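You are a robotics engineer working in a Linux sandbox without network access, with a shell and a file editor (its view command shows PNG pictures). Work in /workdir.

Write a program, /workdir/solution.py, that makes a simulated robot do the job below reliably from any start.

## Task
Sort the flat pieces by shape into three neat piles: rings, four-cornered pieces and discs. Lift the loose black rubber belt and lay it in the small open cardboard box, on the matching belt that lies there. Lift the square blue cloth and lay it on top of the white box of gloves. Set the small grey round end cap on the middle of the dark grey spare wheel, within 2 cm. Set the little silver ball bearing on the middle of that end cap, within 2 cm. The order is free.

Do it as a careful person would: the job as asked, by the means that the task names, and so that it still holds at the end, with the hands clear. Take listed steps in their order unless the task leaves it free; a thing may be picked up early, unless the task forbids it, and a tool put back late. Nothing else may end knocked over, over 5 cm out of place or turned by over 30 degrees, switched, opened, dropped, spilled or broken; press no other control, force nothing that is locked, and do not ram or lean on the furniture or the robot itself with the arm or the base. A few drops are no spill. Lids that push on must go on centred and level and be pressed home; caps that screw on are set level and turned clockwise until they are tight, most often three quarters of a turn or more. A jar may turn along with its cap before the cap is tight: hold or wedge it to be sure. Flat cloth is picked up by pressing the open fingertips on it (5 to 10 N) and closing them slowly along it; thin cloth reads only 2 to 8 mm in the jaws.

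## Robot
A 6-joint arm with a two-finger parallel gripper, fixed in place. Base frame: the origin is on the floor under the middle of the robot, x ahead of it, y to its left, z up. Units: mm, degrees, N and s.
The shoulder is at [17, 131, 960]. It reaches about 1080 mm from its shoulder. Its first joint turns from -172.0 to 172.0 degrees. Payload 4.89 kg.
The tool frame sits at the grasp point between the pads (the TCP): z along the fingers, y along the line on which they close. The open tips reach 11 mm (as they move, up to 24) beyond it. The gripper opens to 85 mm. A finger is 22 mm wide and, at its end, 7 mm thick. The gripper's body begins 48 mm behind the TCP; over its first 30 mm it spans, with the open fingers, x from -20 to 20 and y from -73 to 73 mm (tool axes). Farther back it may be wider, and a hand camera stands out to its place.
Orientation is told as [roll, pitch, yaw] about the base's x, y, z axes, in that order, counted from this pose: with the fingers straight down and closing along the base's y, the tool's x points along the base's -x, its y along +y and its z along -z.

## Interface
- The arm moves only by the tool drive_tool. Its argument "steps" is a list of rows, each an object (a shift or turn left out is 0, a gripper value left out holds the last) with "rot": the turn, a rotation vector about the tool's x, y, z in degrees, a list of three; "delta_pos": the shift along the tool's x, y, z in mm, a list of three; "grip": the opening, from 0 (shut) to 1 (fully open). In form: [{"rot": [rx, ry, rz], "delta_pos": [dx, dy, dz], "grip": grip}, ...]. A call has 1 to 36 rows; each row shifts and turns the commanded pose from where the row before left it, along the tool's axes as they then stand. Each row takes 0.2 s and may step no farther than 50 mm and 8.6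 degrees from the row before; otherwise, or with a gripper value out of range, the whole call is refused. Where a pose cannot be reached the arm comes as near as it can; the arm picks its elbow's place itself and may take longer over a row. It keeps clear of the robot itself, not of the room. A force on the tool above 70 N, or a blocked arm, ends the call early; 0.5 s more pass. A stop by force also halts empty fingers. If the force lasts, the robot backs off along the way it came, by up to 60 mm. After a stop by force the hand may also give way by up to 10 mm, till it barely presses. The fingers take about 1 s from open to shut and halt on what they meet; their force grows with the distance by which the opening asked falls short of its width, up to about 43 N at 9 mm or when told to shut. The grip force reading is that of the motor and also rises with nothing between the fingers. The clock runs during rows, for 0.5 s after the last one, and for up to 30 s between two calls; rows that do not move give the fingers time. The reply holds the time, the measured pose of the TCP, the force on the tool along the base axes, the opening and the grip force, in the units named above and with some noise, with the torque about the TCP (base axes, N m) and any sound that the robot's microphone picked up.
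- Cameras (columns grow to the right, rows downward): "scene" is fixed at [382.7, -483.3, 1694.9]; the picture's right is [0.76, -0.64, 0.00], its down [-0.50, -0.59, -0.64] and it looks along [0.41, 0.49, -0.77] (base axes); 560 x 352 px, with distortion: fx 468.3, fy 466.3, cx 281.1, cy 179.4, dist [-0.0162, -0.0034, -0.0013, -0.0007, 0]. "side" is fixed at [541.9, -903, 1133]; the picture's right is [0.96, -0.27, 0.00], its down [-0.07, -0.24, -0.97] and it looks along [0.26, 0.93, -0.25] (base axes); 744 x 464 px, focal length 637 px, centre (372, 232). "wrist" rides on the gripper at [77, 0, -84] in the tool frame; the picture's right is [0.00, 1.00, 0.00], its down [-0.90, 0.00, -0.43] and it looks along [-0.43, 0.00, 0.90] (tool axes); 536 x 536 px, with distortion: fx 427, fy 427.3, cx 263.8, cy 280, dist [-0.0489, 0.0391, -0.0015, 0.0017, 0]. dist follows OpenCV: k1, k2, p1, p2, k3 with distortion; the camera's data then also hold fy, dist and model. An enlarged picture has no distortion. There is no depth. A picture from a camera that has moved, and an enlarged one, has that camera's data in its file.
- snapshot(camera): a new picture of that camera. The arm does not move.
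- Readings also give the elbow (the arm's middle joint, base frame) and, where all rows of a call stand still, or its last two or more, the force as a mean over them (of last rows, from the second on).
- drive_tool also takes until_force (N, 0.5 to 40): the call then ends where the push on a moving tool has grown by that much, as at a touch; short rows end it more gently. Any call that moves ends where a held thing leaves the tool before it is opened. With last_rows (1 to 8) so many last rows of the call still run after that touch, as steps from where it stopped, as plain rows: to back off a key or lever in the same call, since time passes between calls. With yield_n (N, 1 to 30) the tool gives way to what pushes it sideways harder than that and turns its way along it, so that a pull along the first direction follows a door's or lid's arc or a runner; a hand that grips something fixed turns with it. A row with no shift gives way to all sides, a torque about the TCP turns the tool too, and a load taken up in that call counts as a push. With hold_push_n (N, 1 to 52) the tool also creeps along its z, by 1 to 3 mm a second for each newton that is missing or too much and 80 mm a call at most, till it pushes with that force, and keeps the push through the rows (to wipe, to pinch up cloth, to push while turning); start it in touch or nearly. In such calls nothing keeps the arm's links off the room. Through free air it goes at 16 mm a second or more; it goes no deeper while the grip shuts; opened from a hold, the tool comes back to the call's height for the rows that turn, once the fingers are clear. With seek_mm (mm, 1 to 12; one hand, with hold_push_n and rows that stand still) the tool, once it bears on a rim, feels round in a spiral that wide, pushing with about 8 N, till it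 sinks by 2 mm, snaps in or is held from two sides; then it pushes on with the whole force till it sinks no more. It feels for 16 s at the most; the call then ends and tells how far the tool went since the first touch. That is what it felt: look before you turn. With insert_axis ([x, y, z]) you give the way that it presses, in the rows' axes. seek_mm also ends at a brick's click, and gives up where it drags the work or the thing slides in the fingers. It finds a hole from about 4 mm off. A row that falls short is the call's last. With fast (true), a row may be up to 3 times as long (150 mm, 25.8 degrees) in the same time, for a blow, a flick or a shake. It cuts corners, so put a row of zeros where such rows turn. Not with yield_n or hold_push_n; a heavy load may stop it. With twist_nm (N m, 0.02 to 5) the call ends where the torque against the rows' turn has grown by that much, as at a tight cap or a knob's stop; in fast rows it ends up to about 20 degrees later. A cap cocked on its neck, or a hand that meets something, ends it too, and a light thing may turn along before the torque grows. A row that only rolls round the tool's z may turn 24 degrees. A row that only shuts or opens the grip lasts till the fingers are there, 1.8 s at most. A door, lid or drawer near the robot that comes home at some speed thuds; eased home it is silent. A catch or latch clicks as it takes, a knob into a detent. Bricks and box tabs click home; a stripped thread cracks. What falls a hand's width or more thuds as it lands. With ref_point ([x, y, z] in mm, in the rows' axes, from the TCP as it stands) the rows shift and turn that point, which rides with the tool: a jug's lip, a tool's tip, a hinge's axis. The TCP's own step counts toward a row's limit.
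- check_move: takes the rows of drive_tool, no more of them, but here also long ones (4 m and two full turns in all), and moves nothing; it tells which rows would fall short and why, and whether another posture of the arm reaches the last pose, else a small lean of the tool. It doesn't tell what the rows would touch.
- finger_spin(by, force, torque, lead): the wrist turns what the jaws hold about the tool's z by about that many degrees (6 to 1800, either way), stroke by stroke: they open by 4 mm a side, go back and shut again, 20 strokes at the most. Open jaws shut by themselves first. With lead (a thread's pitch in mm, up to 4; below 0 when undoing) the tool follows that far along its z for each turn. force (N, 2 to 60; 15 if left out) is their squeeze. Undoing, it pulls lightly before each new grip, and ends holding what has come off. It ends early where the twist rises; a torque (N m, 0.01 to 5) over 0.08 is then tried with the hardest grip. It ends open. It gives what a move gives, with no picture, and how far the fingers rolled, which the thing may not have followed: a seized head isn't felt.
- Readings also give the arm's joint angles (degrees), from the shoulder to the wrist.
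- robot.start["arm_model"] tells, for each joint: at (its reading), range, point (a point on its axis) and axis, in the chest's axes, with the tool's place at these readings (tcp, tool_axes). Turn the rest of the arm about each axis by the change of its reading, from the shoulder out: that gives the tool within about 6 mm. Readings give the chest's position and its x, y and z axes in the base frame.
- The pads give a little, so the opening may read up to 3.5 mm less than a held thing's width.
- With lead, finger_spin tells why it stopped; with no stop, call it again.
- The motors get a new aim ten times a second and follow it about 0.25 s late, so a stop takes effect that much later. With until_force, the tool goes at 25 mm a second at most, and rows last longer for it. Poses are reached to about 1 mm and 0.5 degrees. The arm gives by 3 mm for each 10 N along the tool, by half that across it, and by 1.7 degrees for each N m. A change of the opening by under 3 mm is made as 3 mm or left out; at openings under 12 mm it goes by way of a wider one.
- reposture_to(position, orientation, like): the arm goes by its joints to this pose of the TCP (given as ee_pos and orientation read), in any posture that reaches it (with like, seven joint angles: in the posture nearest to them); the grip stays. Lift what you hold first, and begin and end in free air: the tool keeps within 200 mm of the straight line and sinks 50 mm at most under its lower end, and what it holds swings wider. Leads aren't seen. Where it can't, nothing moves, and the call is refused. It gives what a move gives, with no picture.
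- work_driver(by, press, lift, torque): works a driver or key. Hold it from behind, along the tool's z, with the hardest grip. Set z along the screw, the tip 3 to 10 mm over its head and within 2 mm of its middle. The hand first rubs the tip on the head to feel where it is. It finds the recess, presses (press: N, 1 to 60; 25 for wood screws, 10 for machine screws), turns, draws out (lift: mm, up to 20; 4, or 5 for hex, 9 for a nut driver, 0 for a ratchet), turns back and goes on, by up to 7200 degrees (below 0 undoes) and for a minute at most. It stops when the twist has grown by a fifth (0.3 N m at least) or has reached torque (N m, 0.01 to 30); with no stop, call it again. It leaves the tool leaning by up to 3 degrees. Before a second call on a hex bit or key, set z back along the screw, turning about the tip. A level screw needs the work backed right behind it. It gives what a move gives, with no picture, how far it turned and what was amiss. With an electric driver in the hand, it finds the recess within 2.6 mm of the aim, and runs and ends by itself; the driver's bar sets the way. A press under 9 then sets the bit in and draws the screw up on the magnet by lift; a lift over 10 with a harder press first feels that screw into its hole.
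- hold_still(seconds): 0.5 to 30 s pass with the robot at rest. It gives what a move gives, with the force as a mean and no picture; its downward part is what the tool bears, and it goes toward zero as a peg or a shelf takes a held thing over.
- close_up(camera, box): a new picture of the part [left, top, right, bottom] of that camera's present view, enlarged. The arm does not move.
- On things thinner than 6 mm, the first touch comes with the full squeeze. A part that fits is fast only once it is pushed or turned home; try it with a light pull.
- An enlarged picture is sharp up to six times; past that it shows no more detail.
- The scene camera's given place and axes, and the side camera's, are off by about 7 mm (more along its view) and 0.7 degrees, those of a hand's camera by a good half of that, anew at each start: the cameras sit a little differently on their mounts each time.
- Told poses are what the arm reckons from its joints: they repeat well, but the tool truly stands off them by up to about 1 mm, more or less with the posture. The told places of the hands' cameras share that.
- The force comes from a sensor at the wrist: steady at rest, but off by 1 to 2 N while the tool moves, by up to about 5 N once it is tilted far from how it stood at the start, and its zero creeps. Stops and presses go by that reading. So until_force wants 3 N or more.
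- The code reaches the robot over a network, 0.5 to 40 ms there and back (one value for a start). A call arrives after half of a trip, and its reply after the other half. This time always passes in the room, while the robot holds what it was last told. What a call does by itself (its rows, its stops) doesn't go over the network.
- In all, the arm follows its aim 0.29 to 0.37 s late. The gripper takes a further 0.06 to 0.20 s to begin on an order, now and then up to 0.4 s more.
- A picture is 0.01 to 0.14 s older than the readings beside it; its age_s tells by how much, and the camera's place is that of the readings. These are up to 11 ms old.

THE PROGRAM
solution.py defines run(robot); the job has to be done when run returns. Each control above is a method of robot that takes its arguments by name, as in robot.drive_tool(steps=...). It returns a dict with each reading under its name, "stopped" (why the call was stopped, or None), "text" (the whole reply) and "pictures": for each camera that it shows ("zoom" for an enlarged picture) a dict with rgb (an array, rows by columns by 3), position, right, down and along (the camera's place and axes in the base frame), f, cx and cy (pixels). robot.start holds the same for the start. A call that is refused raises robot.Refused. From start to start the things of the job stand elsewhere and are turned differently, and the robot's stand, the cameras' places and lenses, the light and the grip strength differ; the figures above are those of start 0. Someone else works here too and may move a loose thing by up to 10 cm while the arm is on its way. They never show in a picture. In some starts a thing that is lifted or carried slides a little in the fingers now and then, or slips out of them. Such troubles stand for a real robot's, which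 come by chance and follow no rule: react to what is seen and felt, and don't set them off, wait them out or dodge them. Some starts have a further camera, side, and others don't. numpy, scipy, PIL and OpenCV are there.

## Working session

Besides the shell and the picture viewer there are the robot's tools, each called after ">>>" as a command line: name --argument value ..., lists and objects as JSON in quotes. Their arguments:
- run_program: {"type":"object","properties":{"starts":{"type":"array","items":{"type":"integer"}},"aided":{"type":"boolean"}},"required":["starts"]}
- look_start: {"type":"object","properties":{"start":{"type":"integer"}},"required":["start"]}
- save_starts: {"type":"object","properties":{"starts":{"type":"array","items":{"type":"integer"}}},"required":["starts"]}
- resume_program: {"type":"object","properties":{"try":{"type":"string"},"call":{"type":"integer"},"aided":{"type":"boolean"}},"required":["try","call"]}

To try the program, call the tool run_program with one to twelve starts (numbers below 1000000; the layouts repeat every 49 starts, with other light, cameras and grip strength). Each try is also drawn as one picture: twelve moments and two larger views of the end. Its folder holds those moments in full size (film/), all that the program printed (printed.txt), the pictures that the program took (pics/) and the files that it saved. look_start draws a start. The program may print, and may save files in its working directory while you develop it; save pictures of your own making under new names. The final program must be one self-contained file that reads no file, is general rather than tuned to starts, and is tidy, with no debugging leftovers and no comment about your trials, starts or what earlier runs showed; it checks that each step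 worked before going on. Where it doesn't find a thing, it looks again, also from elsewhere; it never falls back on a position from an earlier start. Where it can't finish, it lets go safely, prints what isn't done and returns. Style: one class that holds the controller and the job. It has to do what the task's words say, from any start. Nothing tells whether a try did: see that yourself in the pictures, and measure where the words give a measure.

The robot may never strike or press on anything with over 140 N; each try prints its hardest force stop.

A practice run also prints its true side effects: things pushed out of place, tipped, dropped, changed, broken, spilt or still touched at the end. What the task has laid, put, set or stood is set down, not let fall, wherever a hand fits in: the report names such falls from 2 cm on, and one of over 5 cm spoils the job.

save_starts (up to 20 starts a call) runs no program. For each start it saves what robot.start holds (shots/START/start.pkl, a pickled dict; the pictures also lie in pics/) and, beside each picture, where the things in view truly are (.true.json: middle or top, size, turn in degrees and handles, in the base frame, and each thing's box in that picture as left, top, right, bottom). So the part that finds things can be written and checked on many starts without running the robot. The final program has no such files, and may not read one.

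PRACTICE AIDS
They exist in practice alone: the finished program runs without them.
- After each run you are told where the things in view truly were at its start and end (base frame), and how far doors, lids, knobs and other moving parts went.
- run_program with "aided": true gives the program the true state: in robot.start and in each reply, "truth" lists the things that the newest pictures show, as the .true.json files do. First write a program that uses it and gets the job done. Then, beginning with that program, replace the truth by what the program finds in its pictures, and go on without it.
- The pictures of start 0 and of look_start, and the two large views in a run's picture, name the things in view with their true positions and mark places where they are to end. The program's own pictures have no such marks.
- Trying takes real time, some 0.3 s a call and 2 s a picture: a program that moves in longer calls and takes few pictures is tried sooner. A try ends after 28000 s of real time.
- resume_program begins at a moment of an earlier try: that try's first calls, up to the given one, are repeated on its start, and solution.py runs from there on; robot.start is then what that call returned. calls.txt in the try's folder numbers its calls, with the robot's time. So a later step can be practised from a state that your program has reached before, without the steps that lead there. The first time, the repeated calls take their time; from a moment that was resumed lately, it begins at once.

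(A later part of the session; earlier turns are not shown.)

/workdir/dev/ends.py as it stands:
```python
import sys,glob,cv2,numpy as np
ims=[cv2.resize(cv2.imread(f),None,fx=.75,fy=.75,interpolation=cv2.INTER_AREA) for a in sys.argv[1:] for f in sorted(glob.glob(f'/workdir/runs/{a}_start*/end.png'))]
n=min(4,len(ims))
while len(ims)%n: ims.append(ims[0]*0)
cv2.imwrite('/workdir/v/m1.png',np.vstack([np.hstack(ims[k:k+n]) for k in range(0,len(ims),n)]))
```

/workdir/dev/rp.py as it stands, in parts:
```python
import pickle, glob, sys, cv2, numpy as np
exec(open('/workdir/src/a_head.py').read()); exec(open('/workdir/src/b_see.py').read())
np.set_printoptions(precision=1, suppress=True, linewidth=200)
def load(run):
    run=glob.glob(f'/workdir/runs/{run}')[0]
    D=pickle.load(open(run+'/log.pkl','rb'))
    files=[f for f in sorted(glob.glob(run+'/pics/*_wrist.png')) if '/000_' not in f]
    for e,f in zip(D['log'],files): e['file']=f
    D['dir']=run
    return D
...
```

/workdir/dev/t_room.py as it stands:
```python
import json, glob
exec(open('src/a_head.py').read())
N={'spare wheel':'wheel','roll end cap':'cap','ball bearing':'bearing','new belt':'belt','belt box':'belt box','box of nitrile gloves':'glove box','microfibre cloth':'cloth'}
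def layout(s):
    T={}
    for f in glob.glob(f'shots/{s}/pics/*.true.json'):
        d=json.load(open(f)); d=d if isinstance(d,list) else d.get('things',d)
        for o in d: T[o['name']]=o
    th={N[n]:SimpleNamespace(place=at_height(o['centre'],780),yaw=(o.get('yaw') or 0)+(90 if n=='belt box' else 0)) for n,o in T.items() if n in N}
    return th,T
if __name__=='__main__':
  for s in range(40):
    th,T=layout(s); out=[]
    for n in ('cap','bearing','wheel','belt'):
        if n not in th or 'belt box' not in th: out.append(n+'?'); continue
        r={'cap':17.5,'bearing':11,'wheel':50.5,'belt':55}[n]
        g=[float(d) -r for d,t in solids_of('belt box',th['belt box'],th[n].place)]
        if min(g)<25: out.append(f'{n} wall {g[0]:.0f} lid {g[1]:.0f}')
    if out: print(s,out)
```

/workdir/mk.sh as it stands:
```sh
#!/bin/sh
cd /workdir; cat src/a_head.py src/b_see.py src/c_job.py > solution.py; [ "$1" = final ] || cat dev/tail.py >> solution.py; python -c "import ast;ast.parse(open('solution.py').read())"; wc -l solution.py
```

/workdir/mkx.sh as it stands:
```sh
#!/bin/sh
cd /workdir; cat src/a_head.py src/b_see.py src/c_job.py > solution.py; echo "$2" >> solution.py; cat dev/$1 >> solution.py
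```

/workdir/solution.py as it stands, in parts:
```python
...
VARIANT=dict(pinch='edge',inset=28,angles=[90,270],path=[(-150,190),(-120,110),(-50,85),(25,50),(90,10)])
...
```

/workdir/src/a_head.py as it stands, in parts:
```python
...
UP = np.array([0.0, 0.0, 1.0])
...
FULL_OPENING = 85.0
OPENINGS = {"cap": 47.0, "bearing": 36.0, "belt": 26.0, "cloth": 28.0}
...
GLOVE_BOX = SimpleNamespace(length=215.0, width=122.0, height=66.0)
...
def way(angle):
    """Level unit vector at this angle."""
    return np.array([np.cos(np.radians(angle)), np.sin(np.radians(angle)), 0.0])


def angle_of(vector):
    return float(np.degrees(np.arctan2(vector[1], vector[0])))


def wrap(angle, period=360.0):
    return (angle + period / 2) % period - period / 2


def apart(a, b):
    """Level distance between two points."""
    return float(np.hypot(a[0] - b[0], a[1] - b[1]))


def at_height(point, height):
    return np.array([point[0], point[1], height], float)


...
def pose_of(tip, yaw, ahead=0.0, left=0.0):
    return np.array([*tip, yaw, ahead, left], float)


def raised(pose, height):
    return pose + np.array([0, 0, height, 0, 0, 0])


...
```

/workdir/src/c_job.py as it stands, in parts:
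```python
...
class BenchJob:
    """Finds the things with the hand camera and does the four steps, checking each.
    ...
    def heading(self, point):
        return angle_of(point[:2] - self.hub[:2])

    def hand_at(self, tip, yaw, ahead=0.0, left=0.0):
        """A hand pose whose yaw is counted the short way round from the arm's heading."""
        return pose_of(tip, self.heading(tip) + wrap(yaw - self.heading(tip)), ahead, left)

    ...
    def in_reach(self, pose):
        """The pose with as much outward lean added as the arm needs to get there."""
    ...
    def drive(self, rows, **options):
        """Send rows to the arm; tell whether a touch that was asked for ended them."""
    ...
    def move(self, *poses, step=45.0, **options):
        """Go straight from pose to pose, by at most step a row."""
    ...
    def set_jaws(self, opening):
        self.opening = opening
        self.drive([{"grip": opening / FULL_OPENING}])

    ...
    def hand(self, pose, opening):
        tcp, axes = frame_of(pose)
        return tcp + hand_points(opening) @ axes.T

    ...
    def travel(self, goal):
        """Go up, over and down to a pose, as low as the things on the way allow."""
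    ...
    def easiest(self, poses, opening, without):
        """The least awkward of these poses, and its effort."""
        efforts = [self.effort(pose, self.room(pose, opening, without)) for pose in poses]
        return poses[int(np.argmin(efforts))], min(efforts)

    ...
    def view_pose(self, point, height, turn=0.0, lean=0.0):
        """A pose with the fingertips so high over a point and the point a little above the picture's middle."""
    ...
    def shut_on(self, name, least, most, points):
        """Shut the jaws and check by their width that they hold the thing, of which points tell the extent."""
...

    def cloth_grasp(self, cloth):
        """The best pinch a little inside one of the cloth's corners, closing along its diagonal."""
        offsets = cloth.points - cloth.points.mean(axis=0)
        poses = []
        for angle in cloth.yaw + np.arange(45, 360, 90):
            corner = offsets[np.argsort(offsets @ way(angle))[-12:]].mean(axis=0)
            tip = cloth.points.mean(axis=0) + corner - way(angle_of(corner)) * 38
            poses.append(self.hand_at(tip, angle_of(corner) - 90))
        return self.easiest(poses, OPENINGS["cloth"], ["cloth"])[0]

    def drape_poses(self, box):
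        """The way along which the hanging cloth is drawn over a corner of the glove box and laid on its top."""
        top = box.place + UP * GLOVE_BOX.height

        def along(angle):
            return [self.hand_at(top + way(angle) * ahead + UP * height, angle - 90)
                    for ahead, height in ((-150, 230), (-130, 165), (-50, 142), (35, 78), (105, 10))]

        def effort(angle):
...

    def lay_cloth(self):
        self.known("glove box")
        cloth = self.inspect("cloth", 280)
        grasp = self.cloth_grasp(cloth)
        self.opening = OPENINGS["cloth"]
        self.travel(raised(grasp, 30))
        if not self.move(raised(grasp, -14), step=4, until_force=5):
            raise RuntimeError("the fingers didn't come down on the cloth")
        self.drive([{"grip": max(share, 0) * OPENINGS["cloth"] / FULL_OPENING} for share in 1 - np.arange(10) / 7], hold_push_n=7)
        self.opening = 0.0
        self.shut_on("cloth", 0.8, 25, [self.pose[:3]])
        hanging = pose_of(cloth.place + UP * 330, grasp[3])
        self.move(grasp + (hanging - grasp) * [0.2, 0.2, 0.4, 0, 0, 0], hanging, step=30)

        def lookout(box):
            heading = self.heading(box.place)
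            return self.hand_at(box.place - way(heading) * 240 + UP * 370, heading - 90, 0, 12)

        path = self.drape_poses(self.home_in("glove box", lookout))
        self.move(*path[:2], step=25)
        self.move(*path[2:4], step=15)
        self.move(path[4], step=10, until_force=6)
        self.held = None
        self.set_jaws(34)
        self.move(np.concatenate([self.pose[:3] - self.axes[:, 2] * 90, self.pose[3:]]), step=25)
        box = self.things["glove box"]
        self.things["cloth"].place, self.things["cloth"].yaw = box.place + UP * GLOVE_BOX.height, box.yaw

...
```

>>> run_program --starts '[3,6]' --aided true

```text
start 3: the program ran to its end; ended at 30 s after 13 calls; force stops 0; side effects: none; picture: runs/018_start3/film.png
truly, at the start (base frame, mm): roll end cap middle [748.0, 166.0, 788.0], turned -132.0 degrees; spare wheel middle [923.0, 62.0, 791.0], turned -133.0 degrees; ball bearing middle [626.0, 19.0, 783.0], turned -25.0 degrees; new belt middle [875.0, 400.0, 786.0]; belt box middle [634.0, 360.0, 796.0], turned 169.0 degrees; microfibre cloth middle [682.0, -202.0, 783.0], its own corners [[562.0, -90.0, 783.0], [568.0, -314.0, 784.0], [795.0, -309.0, 783.0], [788.0, -85.0, 784.0]], 100% lying open; box of nitrile gloves middle [949.0, -186.0, 813.0], turned -80.0 degrees; belt box lid middle [611.0, 244.0, 845.0], turned to 150.0 degrees (shut 0.0, open 150.0); boxed belt middle [634.0, 360.0, 790.0]
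truly, at the end (base frame, mm): roll end cap middle [748.0, 166.0, 788.0], turned -132.0 degrees; spare wheel middle [923.0, 62.0, 791.0], turned -133.0 degrees; ball bearing middle [626.0, 19.0, 783.0], turned -25.0 degrees; new belt middle [875.0, 400.0, 786.0]; belt box middle [634.0, 360.0, 796.0], turned 169.0 degrees; microfibre cloth middle [950.0, -190.0, 849.0], its own corners [[994.0, -165.0, 849.0], [849.0, -159.0, 815.0], [885.0, -297.0, 808.0], [980.0, -166.0, 849.0]], 57% lying open; box of nitrile gloves middle [949.0, -186.0, 813.0], turned -80.0 degrees; drill clutch ring middle [1002.0, -356.0, 978.0], turned to 60.0 degrees (shut 0.0, open 120.0); drill chuck middle [1031.0, -343.0, 978.0], turned to 0.0 degrees (shut 0.0, open 360.0); yellow direction slider middle [959.0, -376.0, 951.0], slid to 0.0 (shut -5.0, open 5.0); drill trigger middle [973.0, -370.0, 934.0], slid to -0.0 (shut 0.0, open 8.0); brown cordless drill middle [936.0, -387.0, 916.0], turned 25.0 degrees; sole plate screw middle [1062.0, -6.0, 828.0], turned -90.0 degrees; brown-band battery middle [955.0, -378.0, 811.0], turned 25.0 degrees; sole plate screw middle [1120.0, 3.0, 852.0], turned -90.0 degrees; black pen torch middle [1136.0, -200.0, 791.0], turned -90.0 degrees
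truly, parts that move: belt box lid turns from 0 (shut) to 150 (open) degrees: 150 at the start, 150 to 150 on the way, 150 at the end; drill clutch ring turns from 0 (shut) to 120 (open) degrees: 60 at the start, 60 to 60 on the way, 60 at the end; drill chuck turns from 0 (shut) to 360 (open) degrees: 0 at the start, 0 to 0 on the way, 0 at the end; worn bristle barrel turns from 0 (shut) to 360 (open) degrees: -0 at the start, -0 to -0 on the way, -0 at the end; east vacuum wheel turns from 0 (shut) to 360 (open) degrees: 0 at the start, 0 to 0 on the way, 0 at the end; white height cam turns from 0 (shut) to 180 (open) degrees: 0 at the start, 0 to 0 on the way, 0 at the end; yellow direction slider slides from -5 (shut) to 5 (open) mm: 0 at the start, 0 to 0 on the way, 0 at the end; drill trigger slides from 0 (shut) to 8 (open) mm: -0 at the start, -0 to -0 on the way, -0 at the end
w 3.6 hang [[15.0, 59.0, -74.0], [-37.0, 29.0, -208.0], [-37.0, -38.0, -209.0], [55.0, 9.0, -69.0]]
drag 10 centre [ 0. -4.  3.] open 0.57 top 874.0 [[48.0, 13.0, 3.0], [-94.0, 44.0, -31.0], [-82.0, -98.0, -38.0], [34.0, 14.0, 3.0]]

start 6: the program ran to its end; ended at 30 s after 13 calls; force stops 0; side effects: none; picture: runs/018_start6/film.png
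truly, at the start (base frame, mm): roll end cap middle [564.0, 285.0, 788.0], turned 138.0 degrees; spare wheel middle [899.0, 54.0, 791.0], turned 70.0 degrees; ball bearing middle [659.0, 57.0, 783.0], turned 110.0 degrees; new belt middle [875.0, 350.0, 786.0]; belt box middle [608.0, 475.0, 796.0], turned -112.0 degrees; microfibre cloth middle [682.0, -252.0, 783.0], its own corners [[562.0, -140.0, 783.0], [569.0, -364.0, 784.0], [795.0, -359.0, 783.0], [788.0, -135.0, 784.0]], 100% lying open; box of nitrile gloves middle [927.0, -133.0, 813.0], turned 90.0 degrees; belt box lid middle [718.0, 431.0, 845.0], turned to 150.0 degrees (shut 0.0, open 150.0); boxed belt middle [608.0, 475.0, 790.0]
truly, at the end (base frame, mm): roll end cap middle [564.0, 285.0, 788.0], turned 138.0 degrees; spare wheel middle [899.0, 54.0, 791.0], turned 70.0 degrees; ball bearing middle [659.0, 57.0, 783.0], turned 110.0 degrees; new belt middle [875.0, 350.0, 786.0]; belt box middle [608.0, 475.0, 796.0], turned -112.0 degrees; microfibre cloth middle [922.0, -126.0, 849.0], its own corners [[962.0, -114.0, 849.0], [851.0, -61.0, 801.0], [819.0, -100.0, 830.0], [956.0, -127.0, 849.0]], 47% lying open; box of nitrile gloves middle [927.0, -133.0, 813.0], turned 90.0 degrees; drill clutch ring middle [1002.0, -406.0, 978.0], turned to 60.0 degrees (shut 0.0, open 120.0); drill chuck middle [1031.0, -392.0, 978.0], turned to 0.0 degrees (shut 0.0, open 360.0); sole plate screw middle [1062.0, -56.0, 828.0], turned -90.0 degrees; yellow direction slider middle [959.0, -426.0, 951.0], slid to 0.0 (shut -5.0, open 5.0); drill trigger middle [973.0, -419.0, 934.0], slid to -0.0 (shut 0.0, open 8.0); brown cordless drill middle [936.0, -436.0, 916.0], turned 25.0 degrees; sole plate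 screw middle [1120.0, -47.0, 852.0], turned -90.0 degrees; worn bristle barrel middle [1086.0, 91.0, 820.0], turned to -0.0 degrees (shut 0.0, open 360.0); black pen torch middle [1136.0, -250.0, 791.0], turned -90.0 degrees
truly, parts that move: belt box lid turns from 0 (shut) to 150 (open) degrees: 150 at the start, 150 to 150 on the way, 150 at the end; yellow direction slider slides from -5 (shut) to 5 (open) mm: 0 at the start, 0 to 0 on the way, 0 at the end; drill trigger slides from 0 (shut) to 8 (open) mm: -0 at the start, -0 to -0 on the way, -0 at the end; drill clutch ring turns from 0 (shut) to 120 (open) degrees: 60 at the start, 60 to 60 on the way, 60 at the end; drill chuck turns from 0 (shut) to 360 (open) degrees: 0 at the start, 0 to 0 on the way, 0 at the end; worn bristle barrel turns from 0 (shut) to 360 (open) degrees: -0 at the start, -0 to -0 on the way, -0 at the end; east vacuum wheel turns from 0 (shut) to 360 (open) degrees: 0 at the start, 0 to 0 on the way, 0 at the end; white height cam turns from 0 (shut) to 180 (open) degrees: 0 at the start, 0 to 0 on the way, 0 at the end
w 3.5 hang [[32.0, 50.0, -72.0], [-28.0, 46.0, -207.0], [-44.0, -28.0, -210.0], [60.0, -2.0, -65.0]]
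drag 360 centre [-5.  7.  3.] open 0.47 top 870.0 [[35.0, 19.0, 3.0], [-76.0, 72.0, -45.0], [-108.0, 33.0, -16.0], [29.0, 6.0, 3.0]]
```

```bash
cd /workdir && python dev/ends.py 018
```

```text
(no output)
```

View /workdir/v/m1.png

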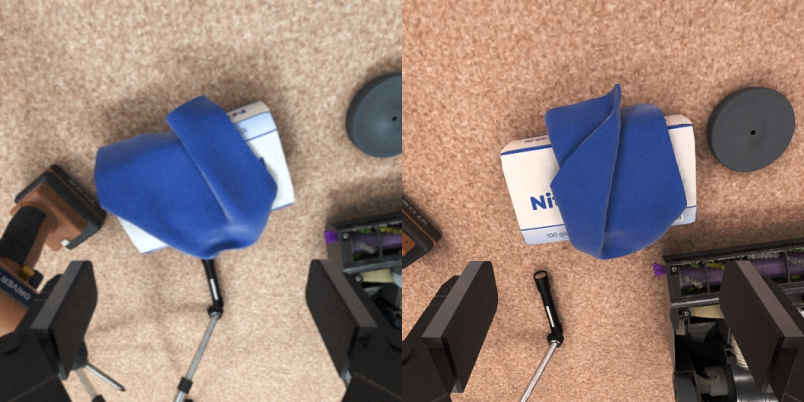

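```bash
cd /workdir && grep -l -i cloth dev/explore*.py; grep -n -i "cent\|mid" dev/explore[4-8].py | head -10; cat > dev/x_cloth2.py <<'EOF'


N={'spare wheel':'wheel','roll end cap':'cap','ball bearing':'bearing','new belt':'belt','belt box':'belt box','box of nitrile gloves':'glove box','microfibre cloth':'cloth'}
def tru(robot):
    r=robot.snapshot(camera='side' if 'side' in robot.start['pictures'] else 'scene')
    return {o['name']:o for o in r['truth']}
def run(robot):
    job=BenchJob(robot)
    T={o['name']:o for o in robot.start['truth']}
    job.bench=780.; job.mount=np.zeros(6)
    job.things={N[n]:SimpleNamespace(score=1,place=at_height(o['centre'],780),yaw=(o.get('yaw') or 0)+(90 if n=='belt box' else 0)) for n,o in T.items() if n in N}
    box=job.things['glove box']
    C=np.array(T['microfibre cloth']['own_corners']); mid=C.mean(0); mid[2]=784
    cy=job.things['cloth'].yaw=angle_of(C[1]-C[0])
    grasp=job.easiest([job.hand_at(mid,cy+VARIANT['twist']+a) for a in (0,90,180,270)],28,['cloth'])[0]
    op=job.opening=VARIANT['open']
    job.travel(raised(grasp,30))
    job.move(raised(grasp,-14),step=4,until_force=5)
    job.drive([{"grip": max(share, 0) * op / FULL_OPENING} for share in 1 - np.arange(10) / 7], hold_push_n=7)
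    job.opening=0.
    job.shut_on("cloth", 0.8, 25, [job.pose[:3]])
    job.move(raised(grasp,260),step=25)
    top=box.place+UP*66
    yaw=min(box.yaw+VARIANT['twist']+np.array(VARIANT['angles']),key=lambda a:abs(wrap(a-job.heading(top))))
    end=job.hand_at(top,yaw)
    job.move(raised(end,190),step=25)
    c=tru(robot).get('microfibre cloth'); print('w',job.width,'hang',c and (np.array(c['own_corners'])-job.pose[:3]).round().tolist())
    job.move(raised(end,10),step=VARIANT['step'],**({'until_force':6} if VARIANT['step']<12 else {}))
    job.held=None; job.set_jaws(op+6)
    job.move(np.concatenate([job.pose[:3] - job.axes[:, 2] * 90, job.pose[3:]]), step=25)
    job.opening=85.; job.travel(job.view_pose(top,230))
    r=robot.snapshot(camera='wrist')
    cv2.imwrite('end.png',r['pictures']['wrist']['rgb'][...,::-1])
    c={o['name']:o for o in r['truth']}['microfibre cloth']
    A=np.array([way(box.yaw),way(box.yaw+90),UP])
    print('centre',(A@(c['centre']-top)).round(),'open',c['lies_open'],'top',c['top_z'],((np.array(c['own_corners'])-top)@A.T).round().tolist())
EOF
./mkx.sh x_cloth2.py "VARIANT=dict(twist=0,open=24.,angles=[90,270],step=30)"
```

```text
dev/explore2.py
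dev/explore3.py
dev/explore4.py
dev/explore5.py
dev/explore5.py:6:    c = np.array(C['centre']); g = np.array(G['centre'])
dev/explore6.py:6:    c = np.array(b.truth['new belt']['centre']); c[2] = 780
dev/explore6.py:7:    B = b.truth['belt box']; g = np.array(B['centre']); g[2] = 780
dev/explore7.py:14:        print(tag, (M @ (np.array(t['centre'])-o)).round(), ((np.array(t['corners'])-o) @ M.T).round().tolist(), t['top_z'])
dev/explore8.py:3:    T = lambda n, z: np.array([*b.truth[n]['centre'][:2], z], float)
```

>>> run_program --starts '[3,6]' --aided true

```text
start 3: the program crashed; ended at 8 s after 3 calls; force stops 0; side effects: cloth is still touched; picture: runs/019_start3/film.png
truly, at the start (base frame, mm): roll end cap middle [748.0, 166.0, 788.0], turned -132.0 degrees; spare wheel middle [923.0, 62.0, 791.0], turned -133.0 degrees; ball bearing middle [626.0, 19.0, 783.0], turned -25.0 degrees; new belt middle [875.0, 400.0, 786.0]; belt box middle [634.0, 360.0, 796.0], turned 169.0 degrees; microfibre cloth middle [682.0, -202.0, 783.0], its own corners [[562.0, -90.0, 783.0], [568.0, -314.0, 784.0], [795.0, -309.0, 783.0], [788.0, -85.0, 784.0]], 100% lying open; box of nitrile gloves middle [949.0, -186.0, 813.0], turned -80.0 degrees; belt box lid middle [611.0, 244.0, 845.0], turned to 150.0 degrees (shut 0.0, open 150.0); boxed belt middle [634.0, 360.0, 790.0]
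truly, at the end (base frame, mm): roll end cap middle [748.0, 166.0, 788.0], turned -132.0 degrees; spare wheel middle [923.0, 62.0, 791.0], turned -133.0 degrees; ball bearing middle [626.0, 19.0, 783.0], turned -25.0 degrees; new belt middle [875.0, 400.0, 786.0]; belt box middle [634.0, 360.0, 796.0], turned 169.0 degrees; microfibre cloth middle [683.0, -201.0, 783.0], its own corners [[566.0, -91.0, 783.0], [573.0, -313.0, 784.0], [791.0, -308.0, 783.0], [786.0, -85.0, 784.0]], 99% lying open; box of nitrile gloves middle [949.0, -186.0, 813.0], turned -80.0 degrees; brown-band battery middle [955.0, -378.0, 811.0], turned 25.0 degrees; brown cordless drill middle [936.0, -387.0, 916.0], turned 25.0 degrees; drill clutch ring middle [1002.0, -356.0, 978.0], turned to 60.0 degrees (shut 0.0, open 120.0); drill chuck middle [1031.0, -343.0, 978.0], turned to 0.0 degrees (shut 0.0, open 360.0)
truly, parts that move: belt box lid turns from 0 (shut) to 150 (open) degrees: 150 at the start, 150 to 150 on the way, 150 at the end; drill clutch ring turns from 0 (shut) to 120 (open) degrees: 60 at the start, 60 to 60 on the way, 60 at the end; drill chuck turns from 0 (shut) to 360 (open) degrees: 0 at the start, 0 to 0 on the way, 0 at the end
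Traceback (most recent call last):
  File "solution.py", line 1024, in run
    job.drive([{"grip": max(share, 0) * op / FULL_OPENING} for share in 1 - np.arange(10) / 7], hold_push_n=7)
    ~~~~~~~~~^^^^^^^^^^^^^^^^^^^^^^^^^^^^^^^^^^^^^^^^^^^^^^^^^^^^^^^^^^^^^^^^^^^^^^^^^^^^^^^^^^^^^^^^^^^^^^^^^
  File "solution.py", line 484, in drive
    raise RuntimeError(f"the arm {reply['stopped']}")
RuntimeError: the arm stopped in row 6: the held thing left the tool; the commanded pose is now the measured one

start 6: the program ran to its end; ended at 24 s after 11 calls; force stops 0; side effects: none; picture: runs/019_start6/film.png
truly, at the start (base frame, mm): roll end cap middle [564.0, 285.0, 788.0], turned 138.0 degrees; spare wheel middle [899.0, 54.0, 791.0], turned 70.0 degrees; ball bearing middle [659.0, 57.0, 783.0], turned 110.0 degrees; new belt middle [875.0, 350.0, 786.0]; belt box middle [608.0, 475.0, 796.0], turned -112.0 degrees; microfibre cloth middle [682.0, -252.0, 783.0], its own corners [[562.0, -140.0, 783.0], [569.0, -364.0, 784.0], [795.0, -359.0, 783.0], [788.0, -135.0, 784.0]], 100% lying open; box of nitrile gloves middle [927.0, -133.0, 813.0], turned 90.0 degrees; belt box lid middle [718.0, 431.0, 845.0], turned to 150.0 degrees (shut 0.0, open 150.0); boxed belt middle [608.0, 475.0, 790.0]
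truly, at the end (base frame, mm): roll end cap middle [564.0, 285.0, 788.0], turned 138.0 degrees; spare wheel middle [899.0, 54.0, 791.0], turned 70.0 degrees; ball bearing middle [659.0, 57.0, 783.0], turned 110.0 degrees; new belt middle [875.0, 350.0, 786.0]; belt box middle [608.0, 475.0, 796.0], turned -112.0 degrees; microfibre cloth middle [932.0, -148.0, 864.0], its own corners [[853.0, -89.0, 844.0], [888.0, -143.0, 852.0], [991.0, -148.0, 846.0], [967.0, -103.0, 849.0]], 32% lying open; box of nitrile gloves middle [927.0, -133.0, 813.0], turned 90.0 degrees; drill clutch ring middle [1002.0, -406.0, 978.0], turned to 60.0 degrees (shut 0.0, open 120.0); drill chuck middle [1031.0, -392.0, 978.0], turned to 0.0 degrees (shut 0.0, open 360.0); sole plate screw middle [1062.0, -56.0, 828.0], turned -90.0 degrees; yellow direction slider middle [959.0, -426.0, 951.0], slid to 0.0 (shut -5.0, open 5.0); drill trigger middle [973.0, -419.0, 934.0], slid to -0.0 (shut 0.0, open 8.0); brown cordless drill middle [936.0, -436.0, 916.0], turned 25.0 degrees; sole plate screw middle [1120.0, -47.0, 852.0], turned -90.0 degrees; worn bristle barrel middle [1086.0, 91.0, 820.0], turned to -0.0 degrees (shut 0.0, open 360.0); black pen torch middle [1136.0, -250.0, 791.0], turned -90.0 degrees
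truly, parts that move: belt box lid turns from 0 (shut) to 150 (open) degrees: 150 at the start, 150 to 150 on the way, 150 at the end; yellow direction slider slides from -5 (shut) to 5 (open) mm: 0 at the start, 0 to 0 on the way, 0 at the end; drill trigger slides from 0 (shut) to 8 (open) mm: -0 at the start, -0 to -0 on the way, -0 at the end; drill clutch ring turns from 0 (shut) to 120 (open) degrees: 60 at the start, 60 to 60 on the way, 60 at the end; drill chuck turns from 0 (shut) to 360 (open) degrees: 0 at the start, 0 to 0 on the way, 0 at the end; worn bristle barrel turns from 0 (shut) to 360 (open) degrees: -0 at the start, -0 to -0 on the way, -0 at the end
w 3.5 hang [[-74.0, 32.0, -133.0], [-32.0, 3.0, -144.0], [51.0, -18.0, -133.0], [47.0, 37.0, -136.0]]
centre [-15.  -5.  18.] open 0.32 top 906.0 [[44.0, 74.0, -2.0], [-10.0, 39.0, 6.0], [-15.0, -64.0, 0.0], [30.0, -40.0, 3.0]]
```

```bash
cd /workdir && python dev/ends.py 019
```

```text
(no output)
```

View /workdir/v/m1.png

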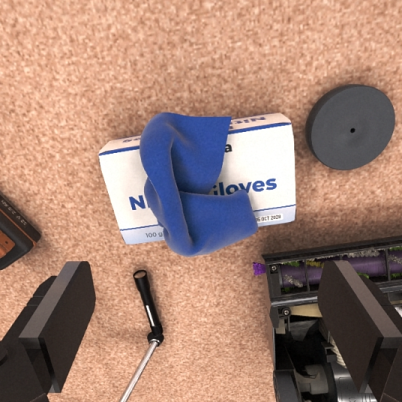

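```bash
cd /workdir && python - <<'EOF'
import re
s=open('src/c_job.py').read()
a=s.index('    def cloth_grasp(self, cloth):'); b=s.index('    def lay_cloth(self):')
s=s[:a]+'''    def cloth_grasp(self, cloth):
        """The best pinch a little inside the middle of one of the cloth's edges, closing across that edge."""
        middle = cloth.points.mean(axis=0)
        offsets = cloth.points - middle
        poses = []
        for angle in cloth.yaw + np.arange(0, 360, 90):
            edge = np.max(offsets @ way(angle), where=np.abs(offsets @ way(angle + 90)) < 10, initial=0)
            poses.append(self.hand_at(middle + way(angle) * (edge - 28), angle - 90))
        return self.easiest(poses, OPENINGS["cloth"], ["cloth"])[0]

    def drape_poses(self, box):
        """The way, outward from the robot, along which the hanging cloth is drawn across the glove box."""
        top = box.place + UP * GLOVE_BOX.height
        angle = self.heading(top) + wrap(box.yaw + 90 - self.heading(top), 180)
        return [self.hand_at(top + way(angle) * ahead + UP * height, angle - 90)
                for ahead, height in ((-150, 190), (-120, 110), (-50, 85), (25, 50), (90, 10))]

'''+s[b:]
s=s.replace('''        self.shut_on("cloth", 0.8, 25, [self.pose[:3]])
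        hanging = pose_of(cloth.place + UP * 330, grasp[3])
        self.move(grasp + (hanging - grasp) * [0.2, 0.2, 0.4, 0, 0, 0], hanging, step=30)
''','''        self.shut_on("cloth", 0.8, 25, [self.pose[:3]])
        hanging = pose_of(cloth.place + UP * 300, grasp[3])
        self.move(grasp + (hanging - grasp) * [0.2, 0.2, 0.4, 0, 0, 0], hanging, step=30)
''')
s=s.replace("way(heading) * 240 + UP * 370","way(heading) * 220 + UP * 330")
open('src/c_job.py','w').write(s)
EOF
python - <<'EOF'
exec(open('/workdir/dev/t_room.py').read().split("if __name__")[0].replace("'src/","'/workdir/src/").replace("f'shots","f'/workdir/shots"))
for s in range(40):
    th,T=layout(s); b=th['glove box']; c=th['cloth']
    h=angle_of(b.place-[17,131,0]); a=h+wrap(b.yaw+90-h,180)
    drill=c.place+[254,-184,0]; chuck=c.place+[349,-141,0]
    P=[b.place+way(a)*k for k in np.linspace(-150,90,25)]
    d=min(apart(p,drill+(chuck-drill)*t) for p in P for t in np.linspace(-0.3,1.3,9))
    print(s,b.place[:2],'rel',(b.place-c.place)[:2],'drag %.0f head %.0f reach %.0f drill %.0f'%(a,h,apart(P[-1],[17,131]),d), 'wheel %.0f'%min(apart(p,th['wheel'].place) for p in P))
EOF
```

```text
0 [ 986. -227.] rel [254.  25.] drag 49 head -20 reach 1068 drill 129 wheel 237
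1 [ 966. -200.] rel [234.   2.] drag -94 head -19 reach 1032 drill 99 wheel 191
2 [ 839. -172.] rel [207.  80.] drag -13 head -20 reach 965 drill 205 wheel 400
3 [ 949. -186.] rel [267.  16.] drag 10 head -19 reach 1064 drill 161 wheel 249
4 [977. -90.] rel [245.  62.] drag -81 head -13 reach 1022 drill 141 wheel 176
5 [1005. -229.] rel [273.  23.] drag -19 head -20 reach 1142 drill 123 wheel 283
6 [ 927. -133.] rel [245. 119.] drag -0 head -16 reach 1034 drill 251 wheel 187
7 [851. -78.] rel [219. 124.] drag -13 head -14 reach 950 drill 242 wheel 144
8 [ 871. -160.] rel [239.  42.] drag -97 head -19 reach 925 drill 135 wheel 88
9 [ 959. -181.] rel [227.  71.] drag 10 head -18 reach 1072 drill 223 wheel 333
10 [ 877. -158.] rel [245.  44.] drag -71 head -19 reach 965 drill 122 wheel 296
11 [ 893. -187.] rel [211.  15.] drag 13 head -20 reach 1009 drill 181 wheel 457
12 [ 942. -114.] rel [260.  38.] drag -82 head -15 reach 995 drill 113 wheel 236
13 [958. -97.] rel [226. 105.] drag -23 head -14 reach 1057 drill 210 wheel 290
14 [950. -95.] rel [268. 107.] drag -12 head -14 reach 1050 drill 217 wheel 199
15 [915. -88.] rel [233.  64.] drag -95 head -14 reach 942 drill 156 wheel 150
16 [ 875. -180.] rel [243.  22.] drag 9 head -20 reach 992 drill 170 wheel 253
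17 [ 940. -143.] rel [258. 109.] drag -2 head -17 reach 1050 drill 236 wheel 345
18 [1003. -182.] rel [271.  20.] drag 23 head -18 reach 1104 drill 178 wheel 363
19 [ 939. -197.] rel [257.   5.] drag -84 head -20 reach 1021 drill 86 wheel 234
20 [ 866. -111.] rel [234.  41.] drag -34 head -16 reach 969 drill 137 wheel 217
21 [ 897. -160.] rel [215.  42.] drag -13 head -18 reach 1017 drill 167 wheel 275
22 [831. -77.] rel [199. 125.] drag -1 head -14 reach 928 drill 267 wheel 345
23 [ 918. -160.] rel [236.  42.] drag -83 head -18 reach 988 drill 127 wheel 264
24 [ 917. -119.] rel [235.  83.] drag -99 head -16 reach 949 drill 176 wheel 57
25 [ 975. -268.] rel [243. -16.] drag -89 head -23 reach 1077 drill 75 wheel 184
26 [ 926. -179.] rel [244.  23.] drag -6 head -19 reach 1048 drill 148 wheel 419
27 [ 908. -135.] rel [226.  67.] drag -22 head -17 reach 1019 drill 175 wheel 404
28 [ 950. -150.] rel [218.  52.] drag 0 head -17 reach 1061 drill 193 wheel 190
29 [ 919. -113.] rel [237. 139.] drag -88 head -15 reach 965 drill 218 wheel 176
30 [ 906. -132.] rel [274.  70.] drag 3 head -16 reach 1012 drill 203 wheel 325
31 [ 991. -271.] rel [259. -19.] drag -98 head -22 reach 1080 drill 73 wheel 251
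32 [ 925. -112.] rel [193.  90.] drag -1 head -15 reach 1028 drill 236 wheel 392
33 [ 912. -163.] rel [230. -11.] drag -90 head -18 reach 974 drill 86 wheel 165
34 [ 976. -213.] rel [244.  39.] drag -74 head -20 reach 1074 drill 118 wheel 183
35 [ 980. -113.] rel [248.  39.] drag 65 head -14 reach 1014 drill 108 wheel 275
36 [921. -36.] rel [239. 116.] drag 7 head -10 reach 1006 drill 260 wheel 218
37 [ 881. -108.] rel [249.  94.] drag 20 head -15 reach 971 drill 253 wheel 305
38 [ 858. -138.] rel [226.  64.] drag -8 head -18 reach 972 drill 190 wheel 349
39 [ 972. -224.] rel [240.  28.] drag -94 head -20 reach 1048 drill 120 wheel 285
```

```bash
cd /workdir && python - <<'EOF'
s=open('src/c_job.py').read()
s=s.replace('''        angle = self.heading(top) + wrap(box.yaw + 90 - self.heading(top), 180)
''','''        outward = self.heading(top) + 25
        angle = outward + wrap(box.yaw - outward, 90)
''').replace("((-150, 190), (-120, 110), (-50, 85), (25, 50), (90, 10))","((-190, 215), (-160, 150), (-70, 110), (20, 58), (90, 10))")
open('src/c_job.py','w').write(s)
EOF
./mk.sh final; cat > dev/t_drape.py <<'EOF'
import pickle
exec(open('/workdir/dev/t_room.py').read().split("if __name__")[0])
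exec(open('src/b_see.py').read()); exec(open('src/c_job.py').read())
for s in range(40):
    th,T=layout(s); b=th['glove box']; c=th['cloth']
    job=BenchJob(SimpleNamespace(start=pickle.load(open(f'shots/{s}/start.pkl','rb'))))
    path=[job.in_reach(p) for p in job.drape_poses(b)]
    P=np.vstack([np.linspace(p,q,6) for p,q in zip(path,path[1:])])
    drill=c.place+[254,-184,0]; chuck=c.place+[349,-141,0]
    H=np.vstack([job.hand(p,34) for p in P])
    d=min(np.linalg.norm((H-(drill+(chuck-drill)*t))[:,:2],axis=1)[H[:,2]<1020].min() for t in np.linspace(-0.5,1.3,9))
    print(s,'drag %.0f lean %.0f hand-drill %.0f'%(path[0][3]+90,np.hypot(*path[-1][4:]),d), 'wheel %.0f'%min(apart(p,th['wheel'].place) for p in P),end=' | ' if s%2==0 else '\n')
EOF
python dev/t_drape.py
```

```text
998 solution.py
0 drag 49 lean 22 hand-drill 104 wheel 237 | 1 drag -4 lean 27 hand-drill 116 wheel 339
2 drag -13 lean 0 hand-drill 152 wheel 400 | 3 drag 10 lean 21 hand-drill 137 wheel 249
4 drag 9 lean 25 hand-drill 188 wheel 323 | 5 drag -19 lean 42 hand-drill 106 wheel 282
6 drag 0 lean 15 hand-drill 219 wheel 187 | 7 drag -13 lean 0 hand-drill 191 wheel 117
8 drag -7 lean 4 hand-drill 121 wheel 191 | 9 drag 10 lean 23 hand-drill 205 wheel 333
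10 drag 19 lean 3 hand-drill 168 wheel 446 | 11 drag 13 lean 8 hand-drill 147 wheel 457
12 drag 8 lean 17 hand-drill 152 wheel 386 | 13 drag -23 lean 20 hand-drill 172 wheel 269
14 drag -12 lean 19 hand-drill 182 wheel 199 | 15 drag -5 lean 11 hand-drill 153 wheel 152
16 drag 9 lean 5 hand-drill 135 wheel 253 | 17 drag -2 lean 18 hand-drill 206 wheel 345
18 drag 23 lean 33 hand-drill 162 wheel 363 | 19 drag 6 lean 20 hand-drill 123 wheel 383
20 drag 56 lean 0 hand-drill 103 wheel 275 | 21 drag -13 lean 10 hand-drill 127 wheel 254
22 drag -1 lean 0 hand-drill 219 wheel 345 | 23 drag 7 lean 13 hand-drill 158 wheel 292
24 drag -9 lean 13 hand-drill 166 wheel 188 | 25 drag 1 lean 34 hand-drill 108 wheel 333
26 drag -6 lean 17 hand-drill 118 wheel 418 | 27 drag -22 lean 11 hand-drill 131 wheel 404
28 drag 0 lean 21 hand-drill 169 wheel 190 | 29 drag 2 lean 13 hand-drill 242 wheel 323
30 drag 3 lean 10 hand-drill 168 wheel 324 | 31 drag -8 lean 40 hand-drill 86 wheel 380
32 drag -1 lean 14 hand-drill 202 wheel 392 | 33 drag 0 lean 13 hand-drill 96 wheel 311
34 drag 16 lean 28 hand-drill 181 wheel 320 | 35 drag -25 lean 26 hand-drill 105 wheel 225
36 drag 7 lean 12 hand-drill 226 wheel 218 | 37 drag 20 lean 3 hand-drill 215 wheel 305
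38 drag -8 lean 1 hand-drill 141 wheel 335 | 39 drag -4 lean 30 hand-drill 141 wheel 435
```

```bash
cd /workdir && ./mk.sh
```

```text
1047 solution.py
```

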